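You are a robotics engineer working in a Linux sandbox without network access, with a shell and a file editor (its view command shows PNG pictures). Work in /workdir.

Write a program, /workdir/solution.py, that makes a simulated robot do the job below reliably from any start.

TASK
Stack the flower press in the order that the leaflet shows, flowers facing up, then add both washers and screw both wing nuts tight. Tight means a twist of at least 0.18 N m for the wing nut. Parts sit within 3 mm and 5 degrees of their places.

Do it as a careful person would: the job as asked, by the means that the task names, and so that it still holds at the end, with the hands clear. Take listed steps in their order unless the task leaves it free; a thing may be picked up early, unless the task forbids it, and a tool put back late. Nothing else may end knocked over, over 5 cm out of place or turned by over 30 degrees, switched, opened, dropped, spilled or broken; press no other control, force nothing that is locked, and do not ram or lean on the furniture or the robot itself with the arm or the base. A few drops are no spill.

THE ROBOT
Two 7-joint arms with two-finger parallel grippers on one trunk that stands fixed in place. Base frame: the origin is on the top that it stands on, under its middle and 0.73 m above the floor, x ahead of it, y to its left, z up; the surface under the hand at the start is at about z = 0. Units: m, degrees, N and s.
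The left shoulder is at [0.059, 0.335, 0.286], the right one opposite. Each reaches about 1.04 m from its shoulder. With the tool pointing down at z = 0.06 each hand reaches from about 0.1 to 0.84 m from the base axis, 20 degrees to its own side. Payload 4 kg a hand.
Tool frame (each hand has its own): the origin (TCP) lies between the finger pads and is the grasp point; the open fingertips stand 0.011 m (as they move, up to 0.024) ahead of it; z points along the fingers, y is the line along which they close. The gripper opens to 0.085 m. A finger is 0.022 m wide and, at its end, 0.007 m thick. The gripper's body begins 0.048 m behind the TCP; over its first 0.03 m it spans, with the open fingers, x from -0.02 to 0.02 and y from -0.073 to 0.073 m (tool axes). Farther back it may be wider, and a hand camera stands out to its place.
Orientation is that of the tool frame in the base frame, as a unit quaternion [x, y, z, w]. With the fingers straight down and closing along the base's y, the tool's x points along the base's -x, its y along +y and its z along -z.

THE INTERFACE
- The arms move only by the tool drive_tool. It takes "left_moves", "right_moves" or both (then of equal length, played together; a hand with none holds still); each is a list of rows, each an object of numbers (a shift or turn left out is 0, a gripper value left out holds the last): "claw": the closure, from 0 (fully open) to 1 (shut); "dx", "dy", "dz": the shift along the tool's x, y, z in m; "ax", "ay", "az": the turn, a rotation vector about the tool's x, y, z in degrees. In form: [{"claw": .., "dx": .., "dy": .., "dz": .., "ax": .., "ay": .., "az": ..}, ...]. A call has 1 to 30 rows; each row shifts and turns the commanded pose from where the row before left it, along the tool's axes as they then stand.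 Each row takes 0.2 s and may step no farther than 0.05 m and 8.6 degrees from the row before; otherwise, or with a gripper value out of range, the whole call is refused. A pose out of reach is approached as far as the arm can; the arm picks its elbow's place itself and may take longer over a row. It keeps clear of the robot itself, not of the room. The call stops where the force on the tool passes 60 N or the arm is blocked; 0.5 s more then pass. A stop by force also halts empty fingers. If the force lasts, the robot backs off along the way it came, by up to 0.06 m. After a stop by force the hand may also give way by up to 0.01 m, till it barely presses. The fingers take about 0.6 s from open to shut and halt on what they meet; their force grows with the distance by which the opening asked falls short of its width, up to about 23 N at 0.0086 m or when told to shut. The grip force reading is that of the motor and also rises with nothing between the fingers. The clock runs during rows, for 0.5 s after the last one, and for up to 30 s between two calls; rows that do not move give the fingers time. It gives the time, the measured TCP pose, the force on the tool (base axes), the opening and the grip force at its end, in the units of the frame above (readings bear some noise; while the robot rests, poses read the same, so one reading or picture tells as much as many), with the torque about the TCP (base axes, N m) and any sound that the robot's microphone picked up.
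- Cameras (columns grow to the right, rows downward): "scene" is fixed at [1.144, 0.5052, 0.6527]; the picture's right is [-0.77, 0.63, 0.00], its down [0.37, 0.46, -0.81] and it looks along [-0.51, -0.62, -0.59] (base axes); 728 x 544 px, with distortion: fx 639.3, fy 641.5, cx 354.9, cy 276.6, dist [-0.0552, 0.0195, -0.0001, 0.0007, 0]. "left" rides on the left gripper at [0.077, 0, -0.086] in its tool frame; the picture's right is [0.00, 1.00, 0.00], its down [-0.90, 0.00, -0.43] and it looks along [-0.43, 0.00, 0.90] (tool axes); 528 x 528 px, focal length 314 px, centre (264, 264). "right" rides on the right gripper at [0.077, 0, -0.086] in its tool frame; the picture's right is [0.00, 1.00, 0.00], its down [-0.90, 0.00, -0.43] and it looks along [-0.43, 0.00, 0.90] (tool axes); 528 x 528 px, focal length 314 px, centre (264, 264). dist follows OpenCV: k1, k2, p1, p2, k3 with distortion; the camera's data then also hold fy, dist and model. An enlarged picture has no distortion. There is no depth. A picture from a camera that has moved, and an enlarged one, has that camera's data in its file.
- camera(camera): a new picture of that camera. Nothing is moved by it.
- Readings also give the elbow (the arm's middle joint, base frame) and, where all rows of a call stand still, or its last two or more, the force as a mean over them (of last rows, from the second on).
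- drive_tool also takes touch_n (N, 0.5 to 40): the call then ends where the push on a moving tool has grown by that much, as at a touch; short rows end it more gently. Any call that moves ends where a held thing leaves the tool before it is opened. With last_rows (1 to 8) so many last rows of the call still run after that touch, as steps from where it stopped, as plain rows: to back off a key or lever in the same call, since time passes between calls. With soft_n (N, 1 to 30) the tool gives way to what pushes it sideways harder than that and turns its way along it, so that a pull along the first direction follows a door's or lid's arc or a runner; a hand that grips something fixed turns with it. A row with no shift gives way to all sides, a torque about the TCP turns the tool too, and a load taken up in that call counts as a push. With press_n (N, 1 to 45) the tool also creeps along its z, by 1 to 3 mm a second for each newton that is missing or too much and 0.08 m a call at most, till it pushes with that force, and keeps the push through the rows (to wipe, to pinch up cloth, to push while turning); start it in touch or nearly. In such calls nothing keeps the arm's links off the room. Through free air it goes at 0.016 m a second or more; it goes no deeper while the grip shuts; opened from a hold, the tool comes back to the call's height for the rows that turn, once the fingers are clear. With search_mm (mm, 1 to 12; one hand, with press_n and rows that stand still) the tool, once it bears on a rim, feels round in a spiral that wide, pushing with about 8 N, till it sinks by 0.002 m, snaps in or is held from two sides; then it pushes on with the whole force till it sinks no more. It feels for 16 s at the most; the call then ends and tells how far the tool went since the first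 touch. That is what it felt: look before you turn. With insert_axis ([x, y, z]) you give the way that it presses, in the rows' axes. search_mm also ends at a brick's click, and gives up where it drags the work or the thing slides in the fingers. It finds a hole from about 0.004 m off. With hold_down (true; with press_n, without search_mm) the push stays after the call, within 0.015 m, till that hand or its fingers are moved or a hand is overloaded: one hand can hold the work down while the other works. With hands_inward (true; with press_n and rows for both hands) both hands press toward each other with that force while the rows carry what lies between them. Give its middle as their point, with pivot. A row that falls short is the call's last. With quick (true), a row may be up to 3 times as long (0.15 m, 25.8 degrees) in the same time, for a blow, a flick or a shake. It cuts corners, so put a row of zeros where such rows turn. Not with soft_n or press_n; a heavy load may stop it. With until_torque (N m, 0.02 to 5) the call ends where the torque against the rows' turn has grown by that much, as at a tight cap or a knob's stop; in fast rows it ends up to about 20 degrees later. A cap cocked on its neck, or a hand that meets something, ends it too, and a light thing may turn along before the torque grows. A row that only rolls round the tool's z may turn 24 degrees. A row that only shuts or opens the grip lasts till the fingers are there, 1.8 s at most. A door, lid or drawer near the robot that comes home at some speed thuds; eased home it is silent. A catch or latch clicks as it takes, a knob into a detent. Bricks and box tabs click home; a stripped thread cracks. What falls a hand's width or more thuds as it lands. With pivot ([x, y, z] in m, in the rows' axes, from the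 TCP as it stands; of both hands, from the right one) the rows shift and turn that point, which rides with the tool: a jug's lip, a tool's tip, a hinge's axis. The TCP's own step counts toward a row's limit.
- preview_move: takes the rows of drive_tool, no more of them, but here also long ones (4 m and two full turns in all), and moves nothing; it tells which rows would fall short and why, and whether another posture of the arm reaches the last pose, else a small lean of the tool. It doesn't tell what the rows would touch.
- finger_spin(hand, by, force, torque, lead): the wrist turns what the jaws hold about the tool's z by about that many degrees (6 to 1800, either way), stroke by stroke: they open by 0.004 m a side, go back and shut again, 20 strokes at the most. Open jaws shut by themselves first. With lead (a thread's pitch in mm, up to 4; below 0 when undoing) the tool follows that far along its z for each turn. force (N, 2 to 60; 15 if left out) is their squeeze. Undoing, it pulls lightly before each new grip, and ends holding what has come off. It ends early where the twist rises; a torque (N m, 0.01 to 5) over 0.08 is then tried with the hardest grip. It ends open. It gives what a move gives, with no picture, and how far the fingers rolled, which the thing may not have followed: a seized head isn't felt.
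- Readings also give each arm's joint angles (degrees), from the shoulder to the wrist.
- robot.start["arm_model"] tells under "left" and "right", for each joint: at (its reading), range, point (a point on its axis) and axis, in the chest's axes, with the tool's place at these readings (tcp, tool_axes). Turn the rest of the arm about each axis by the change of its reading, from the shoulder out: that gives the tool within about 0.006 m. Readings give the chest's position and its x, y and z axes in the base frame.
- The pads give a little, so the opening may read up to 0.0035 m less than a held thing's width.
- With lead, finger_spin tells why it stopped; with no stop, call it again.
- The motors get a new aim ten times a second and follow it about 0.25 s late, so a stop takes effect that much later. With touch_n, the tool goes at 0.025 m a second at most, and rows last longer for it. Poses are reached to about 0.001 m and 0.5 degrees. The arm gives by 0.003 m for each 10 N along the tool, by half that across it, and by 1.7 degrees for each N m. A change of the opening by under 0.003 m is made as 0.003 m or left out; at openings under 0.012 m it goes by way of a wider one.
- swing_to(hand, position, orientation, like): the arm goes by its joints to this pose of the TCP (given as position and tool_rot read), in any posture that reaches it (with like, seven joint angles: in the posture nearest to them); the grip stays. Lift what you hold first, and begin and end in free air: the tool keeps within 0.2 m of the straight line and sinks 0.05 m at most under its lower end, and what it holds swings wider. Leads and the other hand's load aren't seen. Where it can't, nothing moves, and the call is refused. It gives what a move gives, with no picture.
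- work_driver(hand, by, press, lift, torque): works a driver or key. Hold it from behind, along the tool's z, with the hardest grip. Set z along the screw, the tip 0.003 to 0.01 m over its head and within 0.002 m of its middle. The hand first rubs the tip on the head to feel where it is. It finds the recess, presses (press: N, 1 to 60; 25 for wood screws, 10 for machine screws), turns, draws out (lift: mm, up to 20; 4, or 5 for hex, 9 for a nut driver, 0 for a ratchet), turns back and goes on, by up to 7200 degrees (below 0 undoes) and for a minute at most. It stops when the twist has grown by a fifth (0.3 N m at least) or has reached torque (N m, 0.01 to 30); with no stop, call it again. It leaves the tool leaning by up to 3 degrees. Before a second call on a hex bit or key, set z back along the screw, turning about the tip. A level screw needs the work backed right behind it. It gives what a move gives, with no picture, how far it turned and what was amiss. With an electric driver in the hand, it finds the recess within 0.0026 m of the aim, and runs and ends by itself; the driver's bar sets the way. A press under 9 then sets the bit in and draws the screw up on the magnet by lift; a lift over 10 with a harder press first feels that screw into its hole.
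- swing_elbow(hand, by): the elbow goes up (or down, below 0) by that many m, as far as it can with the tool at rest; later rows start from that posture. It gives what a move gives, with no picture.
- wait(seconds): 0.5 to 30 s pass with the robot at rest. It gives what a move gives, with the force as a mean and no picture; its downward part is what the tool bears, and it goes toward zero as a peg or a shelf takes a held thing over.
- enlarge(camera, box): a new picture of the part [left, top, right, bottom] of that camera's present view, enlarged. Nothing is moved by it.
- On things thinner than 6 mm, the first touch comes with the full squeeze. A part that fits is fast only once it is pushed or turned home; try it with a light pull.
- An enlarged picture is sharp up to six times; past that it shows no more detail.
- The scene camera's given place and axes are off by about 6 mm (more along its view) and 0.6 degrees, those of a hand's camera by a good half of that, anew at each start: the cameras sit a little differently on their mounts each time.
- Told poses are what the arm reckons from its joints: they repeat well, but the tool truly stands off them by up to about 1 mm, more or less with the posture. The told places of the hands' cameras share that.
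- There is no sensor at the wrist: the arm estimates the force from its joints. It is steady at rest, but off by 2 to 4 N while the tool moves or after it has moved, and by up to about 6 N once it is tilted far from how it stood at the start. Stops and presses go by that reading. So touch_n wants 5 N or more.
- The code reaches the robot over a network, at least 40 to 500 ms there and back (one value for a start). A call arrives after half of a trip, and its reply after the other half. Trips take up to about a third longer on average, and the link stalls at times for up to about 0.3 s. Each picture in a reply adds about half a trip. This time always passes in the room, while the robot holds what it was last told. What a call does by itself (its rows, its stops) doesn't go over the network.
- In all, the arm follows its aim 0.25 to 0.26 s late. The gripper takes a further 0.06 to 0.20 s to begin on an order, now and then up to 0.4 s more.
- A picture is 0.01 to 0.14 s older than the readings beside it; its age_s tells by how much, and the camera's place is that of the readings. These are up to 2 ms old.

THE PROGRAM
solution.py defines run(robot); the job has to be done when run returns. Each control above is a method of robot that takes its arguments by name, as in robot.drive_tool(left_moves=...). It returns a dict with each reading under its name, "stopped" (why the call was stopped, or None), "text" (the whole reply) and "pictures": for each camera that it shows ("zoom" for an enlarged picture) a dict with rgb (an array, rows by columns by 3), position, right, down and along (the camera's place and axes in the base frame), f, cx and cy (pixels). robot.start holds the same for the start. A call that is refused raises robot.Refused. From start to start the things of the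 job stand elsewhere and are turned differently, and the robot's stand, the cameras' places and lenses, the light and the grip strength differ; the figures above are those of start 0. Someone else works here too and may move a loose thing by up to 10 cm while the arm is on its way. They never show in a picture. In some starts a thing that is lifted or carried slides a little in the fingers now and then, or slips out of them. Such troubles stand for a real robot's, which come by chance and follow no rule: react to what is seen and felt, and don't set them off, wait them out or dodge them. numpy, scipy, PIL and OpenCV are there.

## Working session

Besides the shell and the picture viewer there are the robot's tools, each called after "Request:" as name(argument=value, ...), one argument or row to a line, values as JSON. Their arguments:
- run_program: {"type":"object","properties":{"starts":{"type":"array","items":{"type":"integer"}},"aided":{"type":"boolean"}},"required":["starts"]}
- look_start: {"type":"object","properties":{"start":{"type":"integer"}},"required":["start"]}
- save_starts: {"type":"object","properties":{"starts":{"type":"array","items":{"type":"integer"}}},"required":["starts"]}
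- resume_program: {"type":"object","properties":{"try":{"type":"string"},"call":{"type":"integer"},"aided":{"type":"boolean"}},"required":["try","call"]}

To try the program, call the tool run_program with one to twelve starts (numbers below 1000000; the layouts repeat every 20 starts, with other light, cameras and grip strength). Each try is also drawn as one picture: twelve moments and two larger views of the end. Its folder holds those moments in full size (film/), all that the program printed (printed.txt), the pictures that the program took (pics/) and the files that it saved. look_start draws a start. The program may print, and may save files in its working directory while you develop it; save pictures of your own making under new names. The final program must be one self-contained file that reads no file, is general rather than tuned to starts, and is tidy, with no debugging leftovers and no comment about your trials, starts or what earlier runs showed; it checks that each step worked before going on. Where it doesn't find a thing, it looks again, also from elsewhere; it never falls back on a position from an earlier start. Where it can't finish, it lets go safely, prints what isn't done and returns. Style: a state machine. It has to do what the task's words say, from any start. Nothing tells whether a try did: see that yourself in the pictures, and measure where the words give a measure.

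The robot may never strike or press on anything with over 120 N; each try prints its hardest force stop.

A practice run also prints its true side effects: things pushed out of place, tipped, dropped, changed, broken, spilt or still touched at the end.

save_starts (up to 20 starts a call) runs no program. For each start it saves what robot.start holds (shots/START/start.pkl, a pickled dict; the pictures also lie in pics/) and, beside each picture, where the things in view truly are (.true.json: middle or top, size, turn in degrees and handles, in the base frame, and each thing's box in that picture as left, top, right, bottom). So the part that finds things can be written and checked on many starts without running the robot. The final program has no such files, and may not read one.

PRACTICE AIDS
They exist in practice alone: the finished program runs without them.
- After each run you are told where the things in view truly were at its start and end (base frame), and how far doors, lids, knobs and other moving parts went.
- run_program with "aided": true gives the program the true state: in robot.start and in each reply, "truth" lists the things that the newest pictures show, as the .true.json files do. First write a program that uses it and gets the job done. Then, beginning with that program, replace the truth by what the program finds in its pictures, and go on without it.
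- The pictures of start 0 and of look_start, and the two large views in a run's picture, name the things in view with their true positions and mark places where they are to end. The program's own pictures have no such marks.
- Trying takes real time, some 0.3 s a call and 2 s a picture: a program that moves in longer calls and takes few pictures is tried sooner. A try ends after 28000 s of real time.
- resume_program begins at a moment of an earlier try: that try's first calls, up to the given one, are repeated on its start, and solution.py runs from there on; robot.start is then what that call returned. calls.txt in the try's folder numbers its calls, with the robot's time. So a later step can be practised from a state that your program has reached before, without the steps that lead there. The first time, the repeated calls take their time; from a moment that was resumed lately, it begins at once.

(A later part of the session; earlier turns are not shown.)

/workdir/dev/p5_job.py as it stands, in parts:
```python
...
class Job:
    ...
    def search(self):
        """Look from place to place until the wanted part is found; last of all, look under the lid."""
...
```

Request:
run_program(
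  starts=[1045,1049,1020,1058],
)

```text
start 1045: the program ran to its end; ended at 1214 s after 613 calls; force stops 0; side effects: none; picture: runs/058_start1045/film.png
truly, at the start (base frame, m): press base middle [0.485, -0.034, 0.041], turned -3.0 degrees; cardboard spacer middle [0.758, -0.119, 0.017], turned 133.0 degrees; fern blotter middle [0.316, 0.203, 0.016], turned 136.0 degrees; cardboard spacer middle [0.256, 0.143, 0.017], turned 134.0 degrees; poppy blotter middle [0.698, -0.179, 0.016], turned 133.0 degrees; cardboard spacer middle [0.638, -0.239, 0.017], turned 136.0 degrees; marigold blotter middle [0.196, 0.083, 0.016], turned 134.0 degrees; cardboard spacer middle [0.377, 0.263, 0.017], turned 133.0 degrees; lavender blotter middle [0.578, -0.299, 0.016], turned 136.0 degrees; cardboard spacer middle [0.567, 0.072, 0.017], turned 134.0 degrees; press lid middle [0.387, -0.108, 0.021], turned 135.0 degrees; washer middle [0.615, -0.071, 0.016], turned 135.0 degrees; washer middle [0.424, 0.12, 0.016], turned 135.0 degrees; wing nut middle [0.581, -0.101, 0.015], turned -123.0 degrees; wing nut middle [0.468, 0.175, 0.015], turned 20.0 degrees; flower press leaflet middle [0.35, -0.301, 0.133], turned 132.0 degrees
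truly, at the end (base frame, m): press base middle [0.486, -0.027, 0.041], turned 3.0 degrees; cardboard spacer middle [0.759, -0.119, 0.017], turned 133.0 degrees; fern blotter middle [0.486, -0.027, 0.027], turned -176.0 degrees; cardboard spacer middle [0.313, 0.209, 0.017], turned -43.0 degrees; poppy blotter middle [0.318, 0.204, 0.02], turned -43.0 degrees; cardboard spacer middle [0.638, -0.239, 0.017], turned 136.0 degrees; marigold blotter middle [0.196, 0.083, 0.016], turned 134.0 degrees; cardboard spacer middle [0.486, -0.026, 0.031], turned -177.0 degrees; lavender blotter middle [0.578, -0.299, 0.016], turned 136.0 degrees; cardboard spacer middle [0.486, -0.026, 0.024], turned -177.0 degrees; press lid middle [0.387, -0.108, 0.021], turned 135.0 degrees; washer middle [0.615, -0.071, 0.016], turned 135.0 degrees; washer middle [0.425, 0.12, 0.016], turned 135.0 degrees; wing nut middle [0.581, -0.103, 0.015], turned -123.0 degrees; wing nut middle [0.466, 0.175, 0.015], turned 20.0 degrees; flower press leaflet middle [0.35, -0.301, 0.133], turned 132.0 degrees
and): the force on the tool changed by as much as was asked; the  
     miss [ 0.    -1.953 -3.288] 0.269 0.008
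     stop r p [483.  -26.5  93.6] [3.6 0.5] err [-0.2  0.3  9.6] F [2.2, 1.3, -0.5] w 0.0547 stopped in row 1 (right hand): the force on the tool changed by as much as was asked; the  
     entry r p [483.  -26.5  93.6] [3.6 0.5] err [0. 0. 0.] F [2.2, 1.3, -0.5] w 0.0547 stopped in row 1 (right hand): the force on the tool changed by as much as was asked; the  
     entered [ 0.  -0.1  0.3] [ 1.1 -0.1 -0. ] 1.0
Setback: the poppy did not go over the bolts.
> recover ('poppy', 0) t 1177.1 n 589 cpu 293
> thread_plate ('poppy', 0) t 1179.1 n 590 cpu 293
     plan right [0.435 0.041 0.174 3.581 0.378] 1.157
     q r [21, 44, -45, 80, 32, 69, -65] [-0.2 -0.3 -0.2] [-0.4 -0.  -0. ]
     bolts [0.22  0.076] 132.21 -176.691
     in hand [-0.   0.1 -0.3] [-1.2 -0.1  0. ] 1.0
     miss [-0.249 -1.934 -3.028] 0.293 0.008
     stop r p [483.7 -26.6  93.8] [3.6 0.2] err [-0.3  0.1  8.8] F [1.9, 1.3, 0.7] w 0.0547 stopped in row 1 (right hand): the force on the tool changed by as much as was asked; the  
     entry r p [483.7 -26.6  93.8] [3.6 0.2] err [0. 0. 0.] F [1.9, 1.3, 0.7] w 0.0547 stopped in row 1 (right hand): the force on the tool changed by as much as was asked; the  
     miss [ 1.196 -1.279 -3.128] 0.277 0.008
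     stop r p [484.3 -26.8  93.7] [3.6 0.5] err [ 0.3 -0.   8.7] F [1.0, 2.0, -0.4] w 0.0547 stopped in row 1 (right hand): the force on the tool changed by as much as was asked; the  
     entry r p [484.3 -26.8  93.7] [3.6 0.5] err [0. 0. 0.] F [1.0, 2.0, -0.4] w 0.0547 stopped in row 1 (right hand): the force on the tool changed by as much as was asked; the  
     entered [ 0.  -0.1  0.3] [ 1.3  0.  -0. ] 1.0
Setback: the poppy did not go over the bolts.
> finish ('poppy', 0) t 1193.6 n 605 cpu 294
     plan right [  0.318   0.203   0.116 136.835   0.418] -0.218
     q r [38, 64, -64, 68, 55, 79, 40] [0.1 0.3 1.2] [-0.  -0.2  0.3]
     stop r p [318.7 203.5  34.8] [136.7   0.4] err [0.4 0.2 6.7] F [1.6, 2.7, 0.7] w 0.0547 stopped in row 1 (right hand): the force on the tool changed by as much as was asked; the  
     put down r p [318.7 203.5  34.8] [136.7   0.4] err [0. 0. 0.] F [1.6, 2.7, 0.7] w 0.0547 stopped in row 1 (right hand): the force on the tool changed by as much as was asked; the  
     q r [-82, 30, -69, 74, 28, 94, 28] [ 0.9 -0.3 -0.9] [-0.2 -0.  -0.2]
Not done: add poppy, add spacer, add marigold, add lavender, add lid

start 1049: the program ran to its end; ended at 2464 s after 1012 calls; force stops 0; side effects: none; picture: runs/058_start1049/film.png
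truly, at the start (base frame, m): press base middle [0.522, 0.049, 0.041], turned -22.0 degrees; cardboard spacer middle [0.794, -0.012, 0.017], turned 133.0 degrees; fern blotter middle [0.352, 0.309, 0.016], turned 136.0 degrees; cardboard spacer middle [0.292, 0.249, 0.017], turned 134.0 degrees; poppy blotter middle [0.734, -0.072, 0.016], turned 133.0 degrees; cardboard spacer middle [0.674, -0.133, 0.017], turned 136.0 degrees; marigold blotter middle [0.232, 0.189, 0.016], turned 134.0 degrees; cardboard spacer middle [0.412, 0.369, 0.017], turned 133.0 degrees; lavender blotter middle [0.613, -0.193, 0.016], turned 136.0 degrees; cardboard spacer middle [0.603, 0.179, 0.017], turned 134.0 degrees; press lid middle [0.422, -0.002, 0.021], turned 135.0 degrees; washer middle [0.651, 0.035, 0.016], turned 135.0 degrees; washer middle [0.46, 0.226, 0.016], turned 135.0 degrees; wing nut middle [0.518, -0.066, 0.015], turned 128.0 degrees; wing nut middle [0.439, 0.178, 0.015], turned 106.0 degrees; flower press leaflet middle [0.319, -0.133, 0.133], turned 133.0 degrees
truly, at the end (base frame, m): press base middle [0.515, 0.112, 0.041], turned -42.0 degrees; cardboard spacer middle [0.516, 0.112, 0.049], turned 138.0 degrees; fern blotter middle [0.514, 0.112, 0.027], turned 138.0 degrees; cardboard spacer middle [0.515, 0.11, 0.043], turned 138.0 degrees; poppy blotter middle [0.515, 0.112, 0.033], turned 138.0 degrees; cardboard spacer middle [0.514, 0.111, 0.03], turned 138.0 degrees; marigold blotter middle [0.514, 0.111, 0.04], turned 138.0 degrees; cardboard spacer middle [0.514, 0.111, 0.037], turned 138.0 degrees; lavender blotter middle [0.515, 0.111, 0.046], turned 138.0 degrees; cardboard spacer middle [0.514, 0.112, 0.024], turned 138.0 degrees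; press lid middle [0.516, 0.112, 0.057], turned 138.0 degrees; washer middle [0.651, 0.036, 0.016], turned 135.0 degrees; washer middle [0.46, 0.227, 0.016], turned 135.0 degrees; wing nut middle [0.517, -0.064, 0.015], turned 128.0 degrees; wing nut middle [0.437, 0.198, 0.015], turned 111.0 degrees
     plan right [  0.502   0.031   0.116 406.755   0.   ] -8.073
     q r [18, 53, -44, 73, 37, 68, -17] [ 0.2 -0.2  0.5] [ 0.1 -0.3 -0.1]
     stock lid 501,31,20.0 y137 t1 s1.82
     grip [  0.502   0.031   0.03  316.816   0.   ] 0 0.0 by press -0.011
> slide_plate ('lid', 0) t 2397.7 n 976 cpu 890
     plan right [  0.501   0.031   0.116 406.816   0.   ] -8.073
     q r [18, 53, -44, 74, 36, 68, -17] [-0.  -0.   0.2] [ 0.2 -0.2  0.1]
     slide [ 57.453 -48.209]
     bear [ 0.257 -0.436 -2.407] [1.6, -0.7, 5.0] [ 0.501  0.032  0.044 46.773 -0.06 ]
     bear [-0.02  -0.584 -5.307] [0.2, -1.6, 9.2] [ 0.501  0.032  0.044 46.773 -0.014]
     slid r p [516.7  21.   44.1] [46.8  0.4] err [1.2 2.  5.6] F [3.0, 1.4, 8.9] w 0.0  
     slid r p [530.1   8.8  43.9] [46.9  0.2] err [0.3 1.8 5.4] F [0.9, 0.9, 10.8] w 0.0  
     slid r p [545.2  -3.3  44.1] [46.8  0.4] err [1.1 1.8 5.6] F [-0.1, 1.5, 11.1] w 0.0  
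     slid r p [559.8 -15.8  44.2] [46.8  0.4] err [1.3 1.4 5.7] F [1.5, -0.3, 11.1] w 0.0  
> search ('lid', 0) t 2418.4 n 986 cpu 890
     plan right [ 0.559 -0.017  0.258 46.     0.   ] 0.927
     q r [14, 48, -47, 54, 33, 89, -4] [-0.7  0.   0.2] [ 0.2 -0.2  0. ]
     stock lid 561,-17,20.3 y136 t1 s1.95
> take_plate ('lid', 0) t 2420.1 n 988 cpu 899
     plan right [  0.561  -0.017   0.116 315.505   0.   ] 5.786
     q r [20, 51, -24, 68, 20, 65, -89] [-0.4 -0.3  0.7] [-0.4 -0.2  0. ]
     stock lid 560,-16,20.1 y136 t0 s1.97
     grip [  0.56   -0.016   0.03  315.951   0.   ] 5 0.0 by press 0.019
     grasp r p [560.6 -15.8  30.1] [-43.8   0. ] err [ 0.2  0.3 -0.1] F [3.3, 0.3, 2.0] w 0.0549  
> thread_plate ('lid', 0) t 2443.1 n 994 cpu 903
     plan right [  0.435   0.09    0.174 -42.43   -0.1  ] 0.834
     q r [35, 44, -27, 71, 19, 70, -104] [ 0.1  0.9 -0.8] [-0.1 -0.  -0.1]
     bolts [-0.309 -0.171] 131.806 137.35
     in hand [ 0.2 -0.8 -0.3] [ 0.7 -0.4 -0.1] 0.962
     miss [ 0.3    0.642 -2.422] 0.938 0.01
     entry r p [515.1 111.9  92.3] [-42.3   0.7] err [-0.  -0.   0.4] F [2.8, -0.5, -0.7] w 0.0549  
     entered [ 0.1 -0.2  0.1] [ 1.2 -0.1 -0. ] 1.0
     down r p [515.  111.8  76.3] [-42.3   0.2] err [-0.1 -0.1 -0.1] F [1.9, 0.9, -1.0] w 0.0549  
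> check_stack ('lid', 0) t 2457.2 n 1009 cpu 904
     top lid lid 0.0 [ 0.2 -0.9 -1.4] [-0.2 -0.3  0.1] 0.896
     STEP DONE 10 job1010.pkl
> finish  t 2457.2 n 1010 cpu 904
     q r [-42, 17, 0, 75, 0, 88, -68] [-0.2 -0.6  0.8] [-0.1 -0.1 -0. ]
The press is stacked and both wing nuts are tight.

start 1020: the program ran to its end; ended at 641 s after 330 calls; force stops 0; side effects: none; picture: runs/058_start1020/film.png
truly, at the start (base frame, m): press base middle [0.627, -0.17, 0.041], turned -98.0 degrees; cardboard spacer middle [0.752, -0.42, 0.017], turned 88.0 degrees; fern blotter middle [0.667, 0.12, 0.016], turned 91.0 degrees; cardboard spacer middle [0.582, 0.12, 0.017], turned 89.0 degrees; poppy blotter middle [0.667, -0.42, 0.016], turned 88.0 degrees; cardboard spacer middle [0.582, -0.42, 0.017], turned 91.0 degrees; marigold blotter middle [0.497, 0.12, 0.016], turned 89.0 degrees; cardboard spacer middle [0.752, 0.12, 0.017], turned 88.0 degrees; lavender blotter middle [0.497, -0.42, 0.016], turned 91.0 degrees; cardboard spacer middle [0.752, -0.15, 0.017], turned 89.0 degrees; press lid middle [0.497, -0.15, 0.021], turned 90.0 degrees; washer middle [0.685, -0.285, 0.016], turned 90.0 degrees; washer middle [0.685, -0.015, 0.016], turned 90.0 degrees; wing nut middle [0.555, -0.177, 0.015], turned -103.0 degrees; wing nut middle [0.596, -0.05, 0.015], turned 139.0 degrees; flower press leaflet middle [0.342, -0.125, 0.133], turned 89.0 degrees
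truly, at the end (base frame, m): press base middle [0.629, -0.17, 0.041], turned -99.0 degrees; cardboard spacer middle [0.753, -0.421, 0.017], turned 88.0 degrees; fern blotter middle [0.668, 0.119, 0.016], turned 91.0 degrees; cardboard spacer middle [0.583, 0.119, 0.017], turned 89.0 degrees; poppy blotter middle [0.668, -0.421, 0.016], turned 88.0 degrees; cardboard spacer middle [0.583, -0.421, 0.017], turned 91.0 degrees; marigold blotter middle [0.498, 0.119, 0.016], turned 89.0 degrees; cardboard spacer middle [0.753, 0.119, 0.017], turned 88.0 degrees; lavender blotter middle [0.498, -0.421, 0.016], turned 91.0 degrees; cardboard spacer middle [0.693, -0.201, 0.01], turned 91.0 degrees; press lid middle [0.498, -0.151, 0.021], turned 90.0 degrees; washer middle [0.686, -0.299, 0.009], turned 77.0 degrees; washer middle [0.686, -0.016, 0.016], turned 90.0 degrees; wing nut middle [0.555, -0.179, 0.015], turned -103.0 degrees; wing nut middle [0.599, -0.052, 0.015], turned 139.0 degrees; yellow t-shirt middle [0.419, -0.647, 0.033], its own corners (two of the hem, then the upper outer ends) [[0.372, -0.631, 0.001], [0.437, -0.635, 0.001], [0.504, -0.63, 0.001], [0.355, -0.686, 0.001]], the middle of its top edge [0.463, -0.644, 0.04], 18% lying open
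id r p [ 702.5 -207.4   35.8] [-89.7  -0.3] err [0.  5.1 8.2] F [-5.0, 4.8, 11.5] w 0.0  
     bear [-1.119 -4.488 -8.068] [-3.3, 5.1, 10.5] [  0.702  -0.207   0.036 -89.676  -0.324]
     bear [-1.821 -3.79  -8.367] [-2.2, 4.5, 10.4] [  0.702  -0.207   0.036 -89.676  -0.161]
     slid r p [ 705.7 -210.3   35.8] [-89.7  -0.2] err [-0.1  5.3  8.4] F [-3.9, 6.5, 12.0] w 0.0  
> search ('spacer', 0) t 589.1 n 308 cpu 162
     plan right [  0.661  -0.218   0.253 360.     12.   ] 0.579
     q r [1, 37, -21, 68, 17, 66, -22] [ 0.2  0.4 -0.3] [-0.2  0.  -0.4]
     stock poppy 668,-421,18.7 y88 t0 s2.04 | spacer 692,-201,11.3 y90 t1 s2.01 under base | spacer 753,-422,17.8 y88 t0 s1.79 | lid 495,-152,22.6 y89 t2 s1.66 | spacer 582,-423,16.1 y92 t1 s1.57
> take_plate ('spacer', 0) t 592.2 n 310 cpu 172
     plan right [  0.692  -0.201   0.116 270.402   0.   ] 5.689
     q r [11, 56, -1, 53, 1, 72, -101] [ 0.7 -0.8 -0.1] [-0.1 -0.3  0.1]
     stock spacer 692,-201,11.2 y91 t1 s1.94 under base
     grip [  0.692  -0.201   0.027 270.545   0.   ] 0 0.0 by press -0.004
> slide_plate ('spacer', 0) t 605.8 n 312 cpu 178
     plan right [  0.692  -0.201   0.116 270.545   0.   ] -8.34
     q r [11, 56, -1, 53, 1, 72, -101] [-0.1 -0.1 -0.7] [-0.1 -0.1  0.1]
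     slide [ 20.683 -17.355]
     bear [-0.559 -0.412 -4.901] [-1.8, 0.2, 4.6] [  0.693  -0.201   0.036 -89.595   0.   ]
     bear [-0.955 -0.616 -8.401] [-3.4, 0.3, 10.2] [  0.693  -0.201   0.036 -89.595   0.   ]
     bear [-1.552 -0.823 -9.401] [-1.6, 0.5, 10.3] [  0.692  -0.201   0.036 -89.595  -0.08 ]
     slid r p [ 695.1 -201.3   35.8] [-89.5  -0.3] err [-1.   4.6  9.3] F [-7.7, 3.0, 12.2] w 0.0  
     bear [-0.616 -4.192 -9.398] [-5.5, 3.4, 11.3] [  0.695  -0.201   0.036 -89.514  -0.324]
     bear [-1.619 -3.801 -9.899] [-2.3, 3.8, 10.1] [  0.695  -0.201   0.036 -89.515  -0.404]
     slid r p [ 697.7 -203.3   35.8] [-89.4  -0.5] err [-0.8  6.3  9.9] F [-6.5, 5.2, 13.2] w 0.0  
     bear [-0.388 -5.468 -9.496] [-4.6, 4.8, 11.3] [  0.698  -0.203   0.036 -89.352  -0.324]
     bear [-1.394 -4.777 -9.996] [-3.5, 4.1, 11.0] [  0.698  -0.203   0.036 -89.352  -0.405]
     bear [ -2.098  -4.283 -10.597] [-3.2, 3.3, 12.1] [  0.698  -0.203   0.036 -89.353  -0.404]
Setback: the right arm fell short.
> finish ('spacer', 0) t 628.9 n 325 cpu 178
Setback: the right arm fell short.
     q r [-34, 16, 12, 76, -3, 88, -64] [-1.4 -0.5 -0. ] [ 0.1  0.1 -0.2]
Not done: add spacer, add fern, add poppy, add marigold, add lavender, add lid

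start 1058: the program ran to its end; ended at 609 s after 279 calls; force stops 0; side effects: none; picture: runs/058_start1058/film.png
truly, at the start (base frame, m): press base middle [0.511, -0.064, 0.041], turned 46.0 degrees; cardboard spacer middle [0.758, -0.119, 0.017], turned 133.0 degrees; fern blotter middle [0.316, 0.203, 0.016], turned 136.0 degrees; cardboard spacer middle [0.256, 0.143, 0.017], turned 134.0 degrees; poppy blotter middle [0.698, -0.179, 0.016], turned 133.0 degrees; cardboard spacer middle [0.638, -0.239, 0.017], turned 136.0 degrees; marigold blotter middle [0.196, 0.083, 0.016], turned 134.0 degrees; cardboard spacer middle [0.377, 0.263, 0.017], turned 133.0 degrees; lavender blotter middle [0.578, -0.299, 0.016], turned 136.0 degrees; cardboard spacer middle [0.567, 0.072, 0.017], turned 134.0 degrees; press lid middle [0.556, -0.264, 0.024], turned -49.0 degrees; washer middle [0.615, -0.071, 0.016], turned 135.0 degrees; washer middle [0.424, 0.12, 0.016], turned 135.0 degrees; wing nut middle [0.462, -0.184, 0.015], turned -62.0 degrees; wing nut middle [0.445, 0.053, 0.015], turned -10.0 degrees; blue project board middle [0.477, -0.018, 0.008], turned 135.0 degrees
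truly, at the end (base frame, m): press base middle [0.544, -0.09, 0.041], turned 47.0 degrees; cardboard spacer middle [0.758, -0.119, 0.017], turned 133.0 degrees; fern blotter middle [0.546, -0.09, 0.027], turned -133.0 degrees; cardboard spacer middle [0.51, -0.057, 0.021], turned -133.0 degrees; poppy blotter middle [0.698, -0.179, 0.016], turned 133.0 degrees; cardboard spacer middle [0.256, 0.143, 0.017], turned 135.0 degrees; marigold blotter middle [0.196, 0.083, 0.016], turned 134.0 degrees; cardboard spacer middle [0.377, 0.263, 0.017], turned 133.0 degrees; lavender blotter middle [0.578, -0.299, 0.016], turned 136.0 degrees; cardboard spacer middle [0.545, -0.09, 0.024], turned 47.0 degrees; press lid middle [0.556, -0.264, 0.024], turned -49.0 degrees; washer middle [0.615, -0.071, 0.016], turned 135.0 degrees; washer middle [0.424, 0.12, 0.016], turned 135.0 degrees; wing nut middle [0.463, -0.186, 0.015], turned -62.0 degrees; wing nut middle [0.443, 0.053, 0.015], turned -10.0 degrees
ed by as much as was asked; the c 
Setback: the fingers met something above the spacer.
> recover ('spacer', 0) t 535.2 n 258 cpu 165
> locate_press ('spacer', 0) t 537.4 n 260 cpu 165
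     plan right [   0.542   -0.087    0.258 -104.       0.   ] 0.96
     q l [-44, 16, -2, 76, 1, 88, 82] [0.  1.2 1.8] [-0.1 -0.1 -0.2]
     q r [4, 41, -48, 68, 30, 83, -152] [-1.8  0.9  0.1] [ 0.2 -0.   0.2]
     press [ 0.546 -0.091  0.029] -132.647
     stock poppy 698,-176,21.6 y134 t1 s1.64 | spacer 760,-115,17.3 y133 t3 s1.60 | spacer 656,174,45.8 y38 t20 s1.34 | spacer 736,134,-5.5 y46 t0 s1.21 | spacer 511,-58,24.6 y47 t18 s1.19
> take_plate ('spacer', 0) t 545.6 n 263 cpu 174
     plan left [  0.513  -0.059   0.116 227.196   0.   ] 5.231
     q r [-76, 24, -53, 74, 19, 91, -85] [ 0.9 -0.6  0.3] [ 0.1 -0.1 -0. ]
     q l [26, 53, -31, 66, 27, 68, 75] [ 0.6 -2.1 -0.3] [-0.3  0.  -0.2]
     stock spacer 511,-58,10.0 y46 t10 s1.48
     grip [  0.51   -0.057   0.027 226.495   0.   ] 0 0.001 by press -0.008
> slide_plate ('spacer', 0) t 563.6 n 266 cpu 179
     plan right [  0.512  -0.062   0.116 286.495 -10.   ] -7.814
     q l [-46, 17, -3, 75, 0, 88, 83] [-2.9 -0.3  1.1] [-0.4  0.5 -0. ]
     q r [-4, 50, -52, 87, 34, 57, -127] [ 1.9  0.9 -0.8] [ 0.   0.1 -0. ]
     slide [-44.167  25.5  ]
     stop r p [512.6 -62.1  54.7] [-73.4  -9.8] err [ 0.5 -0.2 17.5] F [-2.0, -0.7, 1.4] w 0.0 stopped in row 2 (right hand): the force on the tool changed by as much as was asked; the  
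Setback: the fingers met something above the spacer.
> recover ('spacer', 0) t 580.1 n 269 cpu 180
> locate_press ('spacer', 0) t 583.0 n 271 cpu 180
     plan right [   0.546   -0.091    0.258 -104.       0.   ] 1.282
     q r [4, 40, -44, 68, 26, 81, -149] [0.6 0.3 0. ] [-0.1 -0.4  0.2]
     press [ 0.547 -0.091  0.028] -132.745
     stock poppy 697,-177,22.2 y134 t2 s1.64 | spacer 760,-115,17.0 y133 t3 s1.59 | spacer 649,161,51.9 y45 t4 s1.33
> revisit_press ('spacer', 0) t 584.6 n 273 cpu 187
     plan right [  0.567  -0.09    0.159 182.255   0.   ] 1.621
     q r [-6, 71, -91, 73, 72, 96, 114] [ 0.1 -0.9  1.2] [-0.2  0.2 -0.1]
> check_stack ('spacer', 0) t 600.5 n 275 cpu 187
     top spacer fern 0.0 [-0.1  2.6 -7.4] [-13.1   0.9   0.2] 0.694
     top fern fern 0.0 [ 0.   2.7 -4. ] [-12.7   0.7   0.1] 0.688
> finish ('spacer', 0) t 600.5 n 276 cpu 187
     q r [-84, 40, -89, 74, 41, 102, 56] [-0.8 -0.7  1.5] [ 0.2 -0.   0.2]
Not done: add spacer, add poppy, add marigold, add lavender, add lid
```

```bash
cd /workdir && cat > dr.sh <<'E'
#!/bin/bash
# compact story of a drop run
python3 - "$@" <<'P'
import sys,re,glob
for d in sorted(glob.glob('runs/'+sys.argv[1]+'*')):
    print('==',d,end=''); 
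    for l in open(d+'/printed.txt'):
        l=l.strip()
        if l.startswith('DROP'): print('\n'+re.sub(r'\[.*\] ','',l),end=': ')
        elif l.startswith('Setback') and 'slipped' not in l: print('!'+l[13:-1].replace('the ','').replace('fingers ','')[:22],end='; ')
        elif re.match(r'> (slide|put_down|thread|straighten|shove|drag|shift|stand)',l): print(l.split()[1].split('_')[0]+re.search(r' n (\d+)',l).group(1),end=' ')
        elif l.startswith('STEP'): print('OK',l.split()[-1][3:-4],end='')
    print()
P
E
chmod +x dr.sh; ./dr.sh 058
```

```text
== runs/058_start1020thread49 
DROP spacer on the way n 50: slide59 slide77 slide97 slide117 slide139 slide156 slide175 slide193 slide210 slide231 slide252 slide272 slide291 slide312 !right arm fell short; !right arm fell short; 
== runs/058_start1045thread48 
DROP spacer closing in n 50: slide59 slide77 slide96 !missed spacer; thread135 OK 153thread159 
DROP fern on the way n 160: slide171 thread195 OK 213thread220 
DROP spacer closing in n 222: slide232 !spacer is not where it; thread265 OK 283thread289 
DROP poppy on the way n 290: thread306 !poppy did not go over ; thread321 !poppy did not go over ; put336 thread355 !poppy did not go over ; thread371 !poppy did not go over ; thread386 !poppy did not go over ; put403 thread421 !poppy did not go over ; thread438 !poppy did not go over ; thread456 !poppy did not go over ; put473 thread491 !poppy did not go over ; thread507 !poppy did not go over ; thread522 !poppy did not go over ; put539 thread556 !poppy did not go over ; thread573 !poppy did not go over ; thread590 !poppy did not go over ; 
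== runs/058_start1049thread52 
DROP spacer on the way n 53: thread66 OK 82thread90 
DROP fern on the way n 91: slide100 thread123 OK 140thread147 
DROP spacer closing in n 149: slide160 !met something above sp; thread174 thread201 !missed spacer; !missed spacer; thread251 !bolts are not in sight; put255 slide267 slide289 slide311 slide332 thread362 OK 378thread384 
DROP poppy on the way n 385: thread401 OK 417thread424 
DROP spacer at the viewpoint n 425: slide439 thread458 !spacer did not go over; put473 !spacer is not where it; thread505 !spacer did not go over; thread523 !bolts are not in sight; put526 !spacer is not where it; thread558 OK 576thread582 
DROP marigold on the way n 583: thread599 OK 618thread624 
DROP spacer on the way n 625: thread638 OK 655thread661 
DROP lavender closing in n 663: !avender is in sight; slide692 slide711 thread730 OK 746!spacer is not where it; !press is not in sight; !spacer is not where it; thread781 
DROP spacer closing in n 783: slide799 !met something above sp; slide810 slide829 slide855 !spacer is not where it; slide893 slide913 thread936 OK 954thread966 
DROP lid at the viewpoint n 967: slide976 thread994 OK 1010
== runs/058_start1058thread50 
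DROP spacer on the way n 51: thread64 OK 82thread92 
DROP fern at the viewpoint n 93: slide102 thread124 OK 141thread150 
DROP spacer closing in n 152: !press is not in sight; thread172 !missed spacer; thread208 !bolts are not in sight; thread211 !bolts are not in sight; thread214 !bolts are not in sight; put217 slide232 !met something above sp; slide240 !met something above sp; slide248 !met something above sp; slide256 !met something above sp; slide266 !met something above sp; 
```

```bash
cd /workdir && ls -l --time-style=full-iso runs/058_start10*/printed.txt runs/058_start10*/film.png | awk '{print $7,$9}'; for d in runs/058*; do awk '{t+=$6} END{print t/60 " min"}' $d/times.txt; done; nproc
```

```text
00:00:00.000000000 runs/058_start1020/film.png
14:41:01.297954449 runs/058_start1020/printed.txt
00:00:00.000000000 runs/058_start1045/film.png
15:00:14.829902646 runs/058_start1045/printed.txt
00:00:00.000000000 runs/058_start1049/film.png
15:34:14.733811036 runs/058_start1049/printed.txt
00:00:00.000000000 runs/058_start1058/film.png
14:38:11.315812737 runs/058_start1058/printed.txt
15.84 min
33.255 min
57.0333 min
12.805 min
2
```

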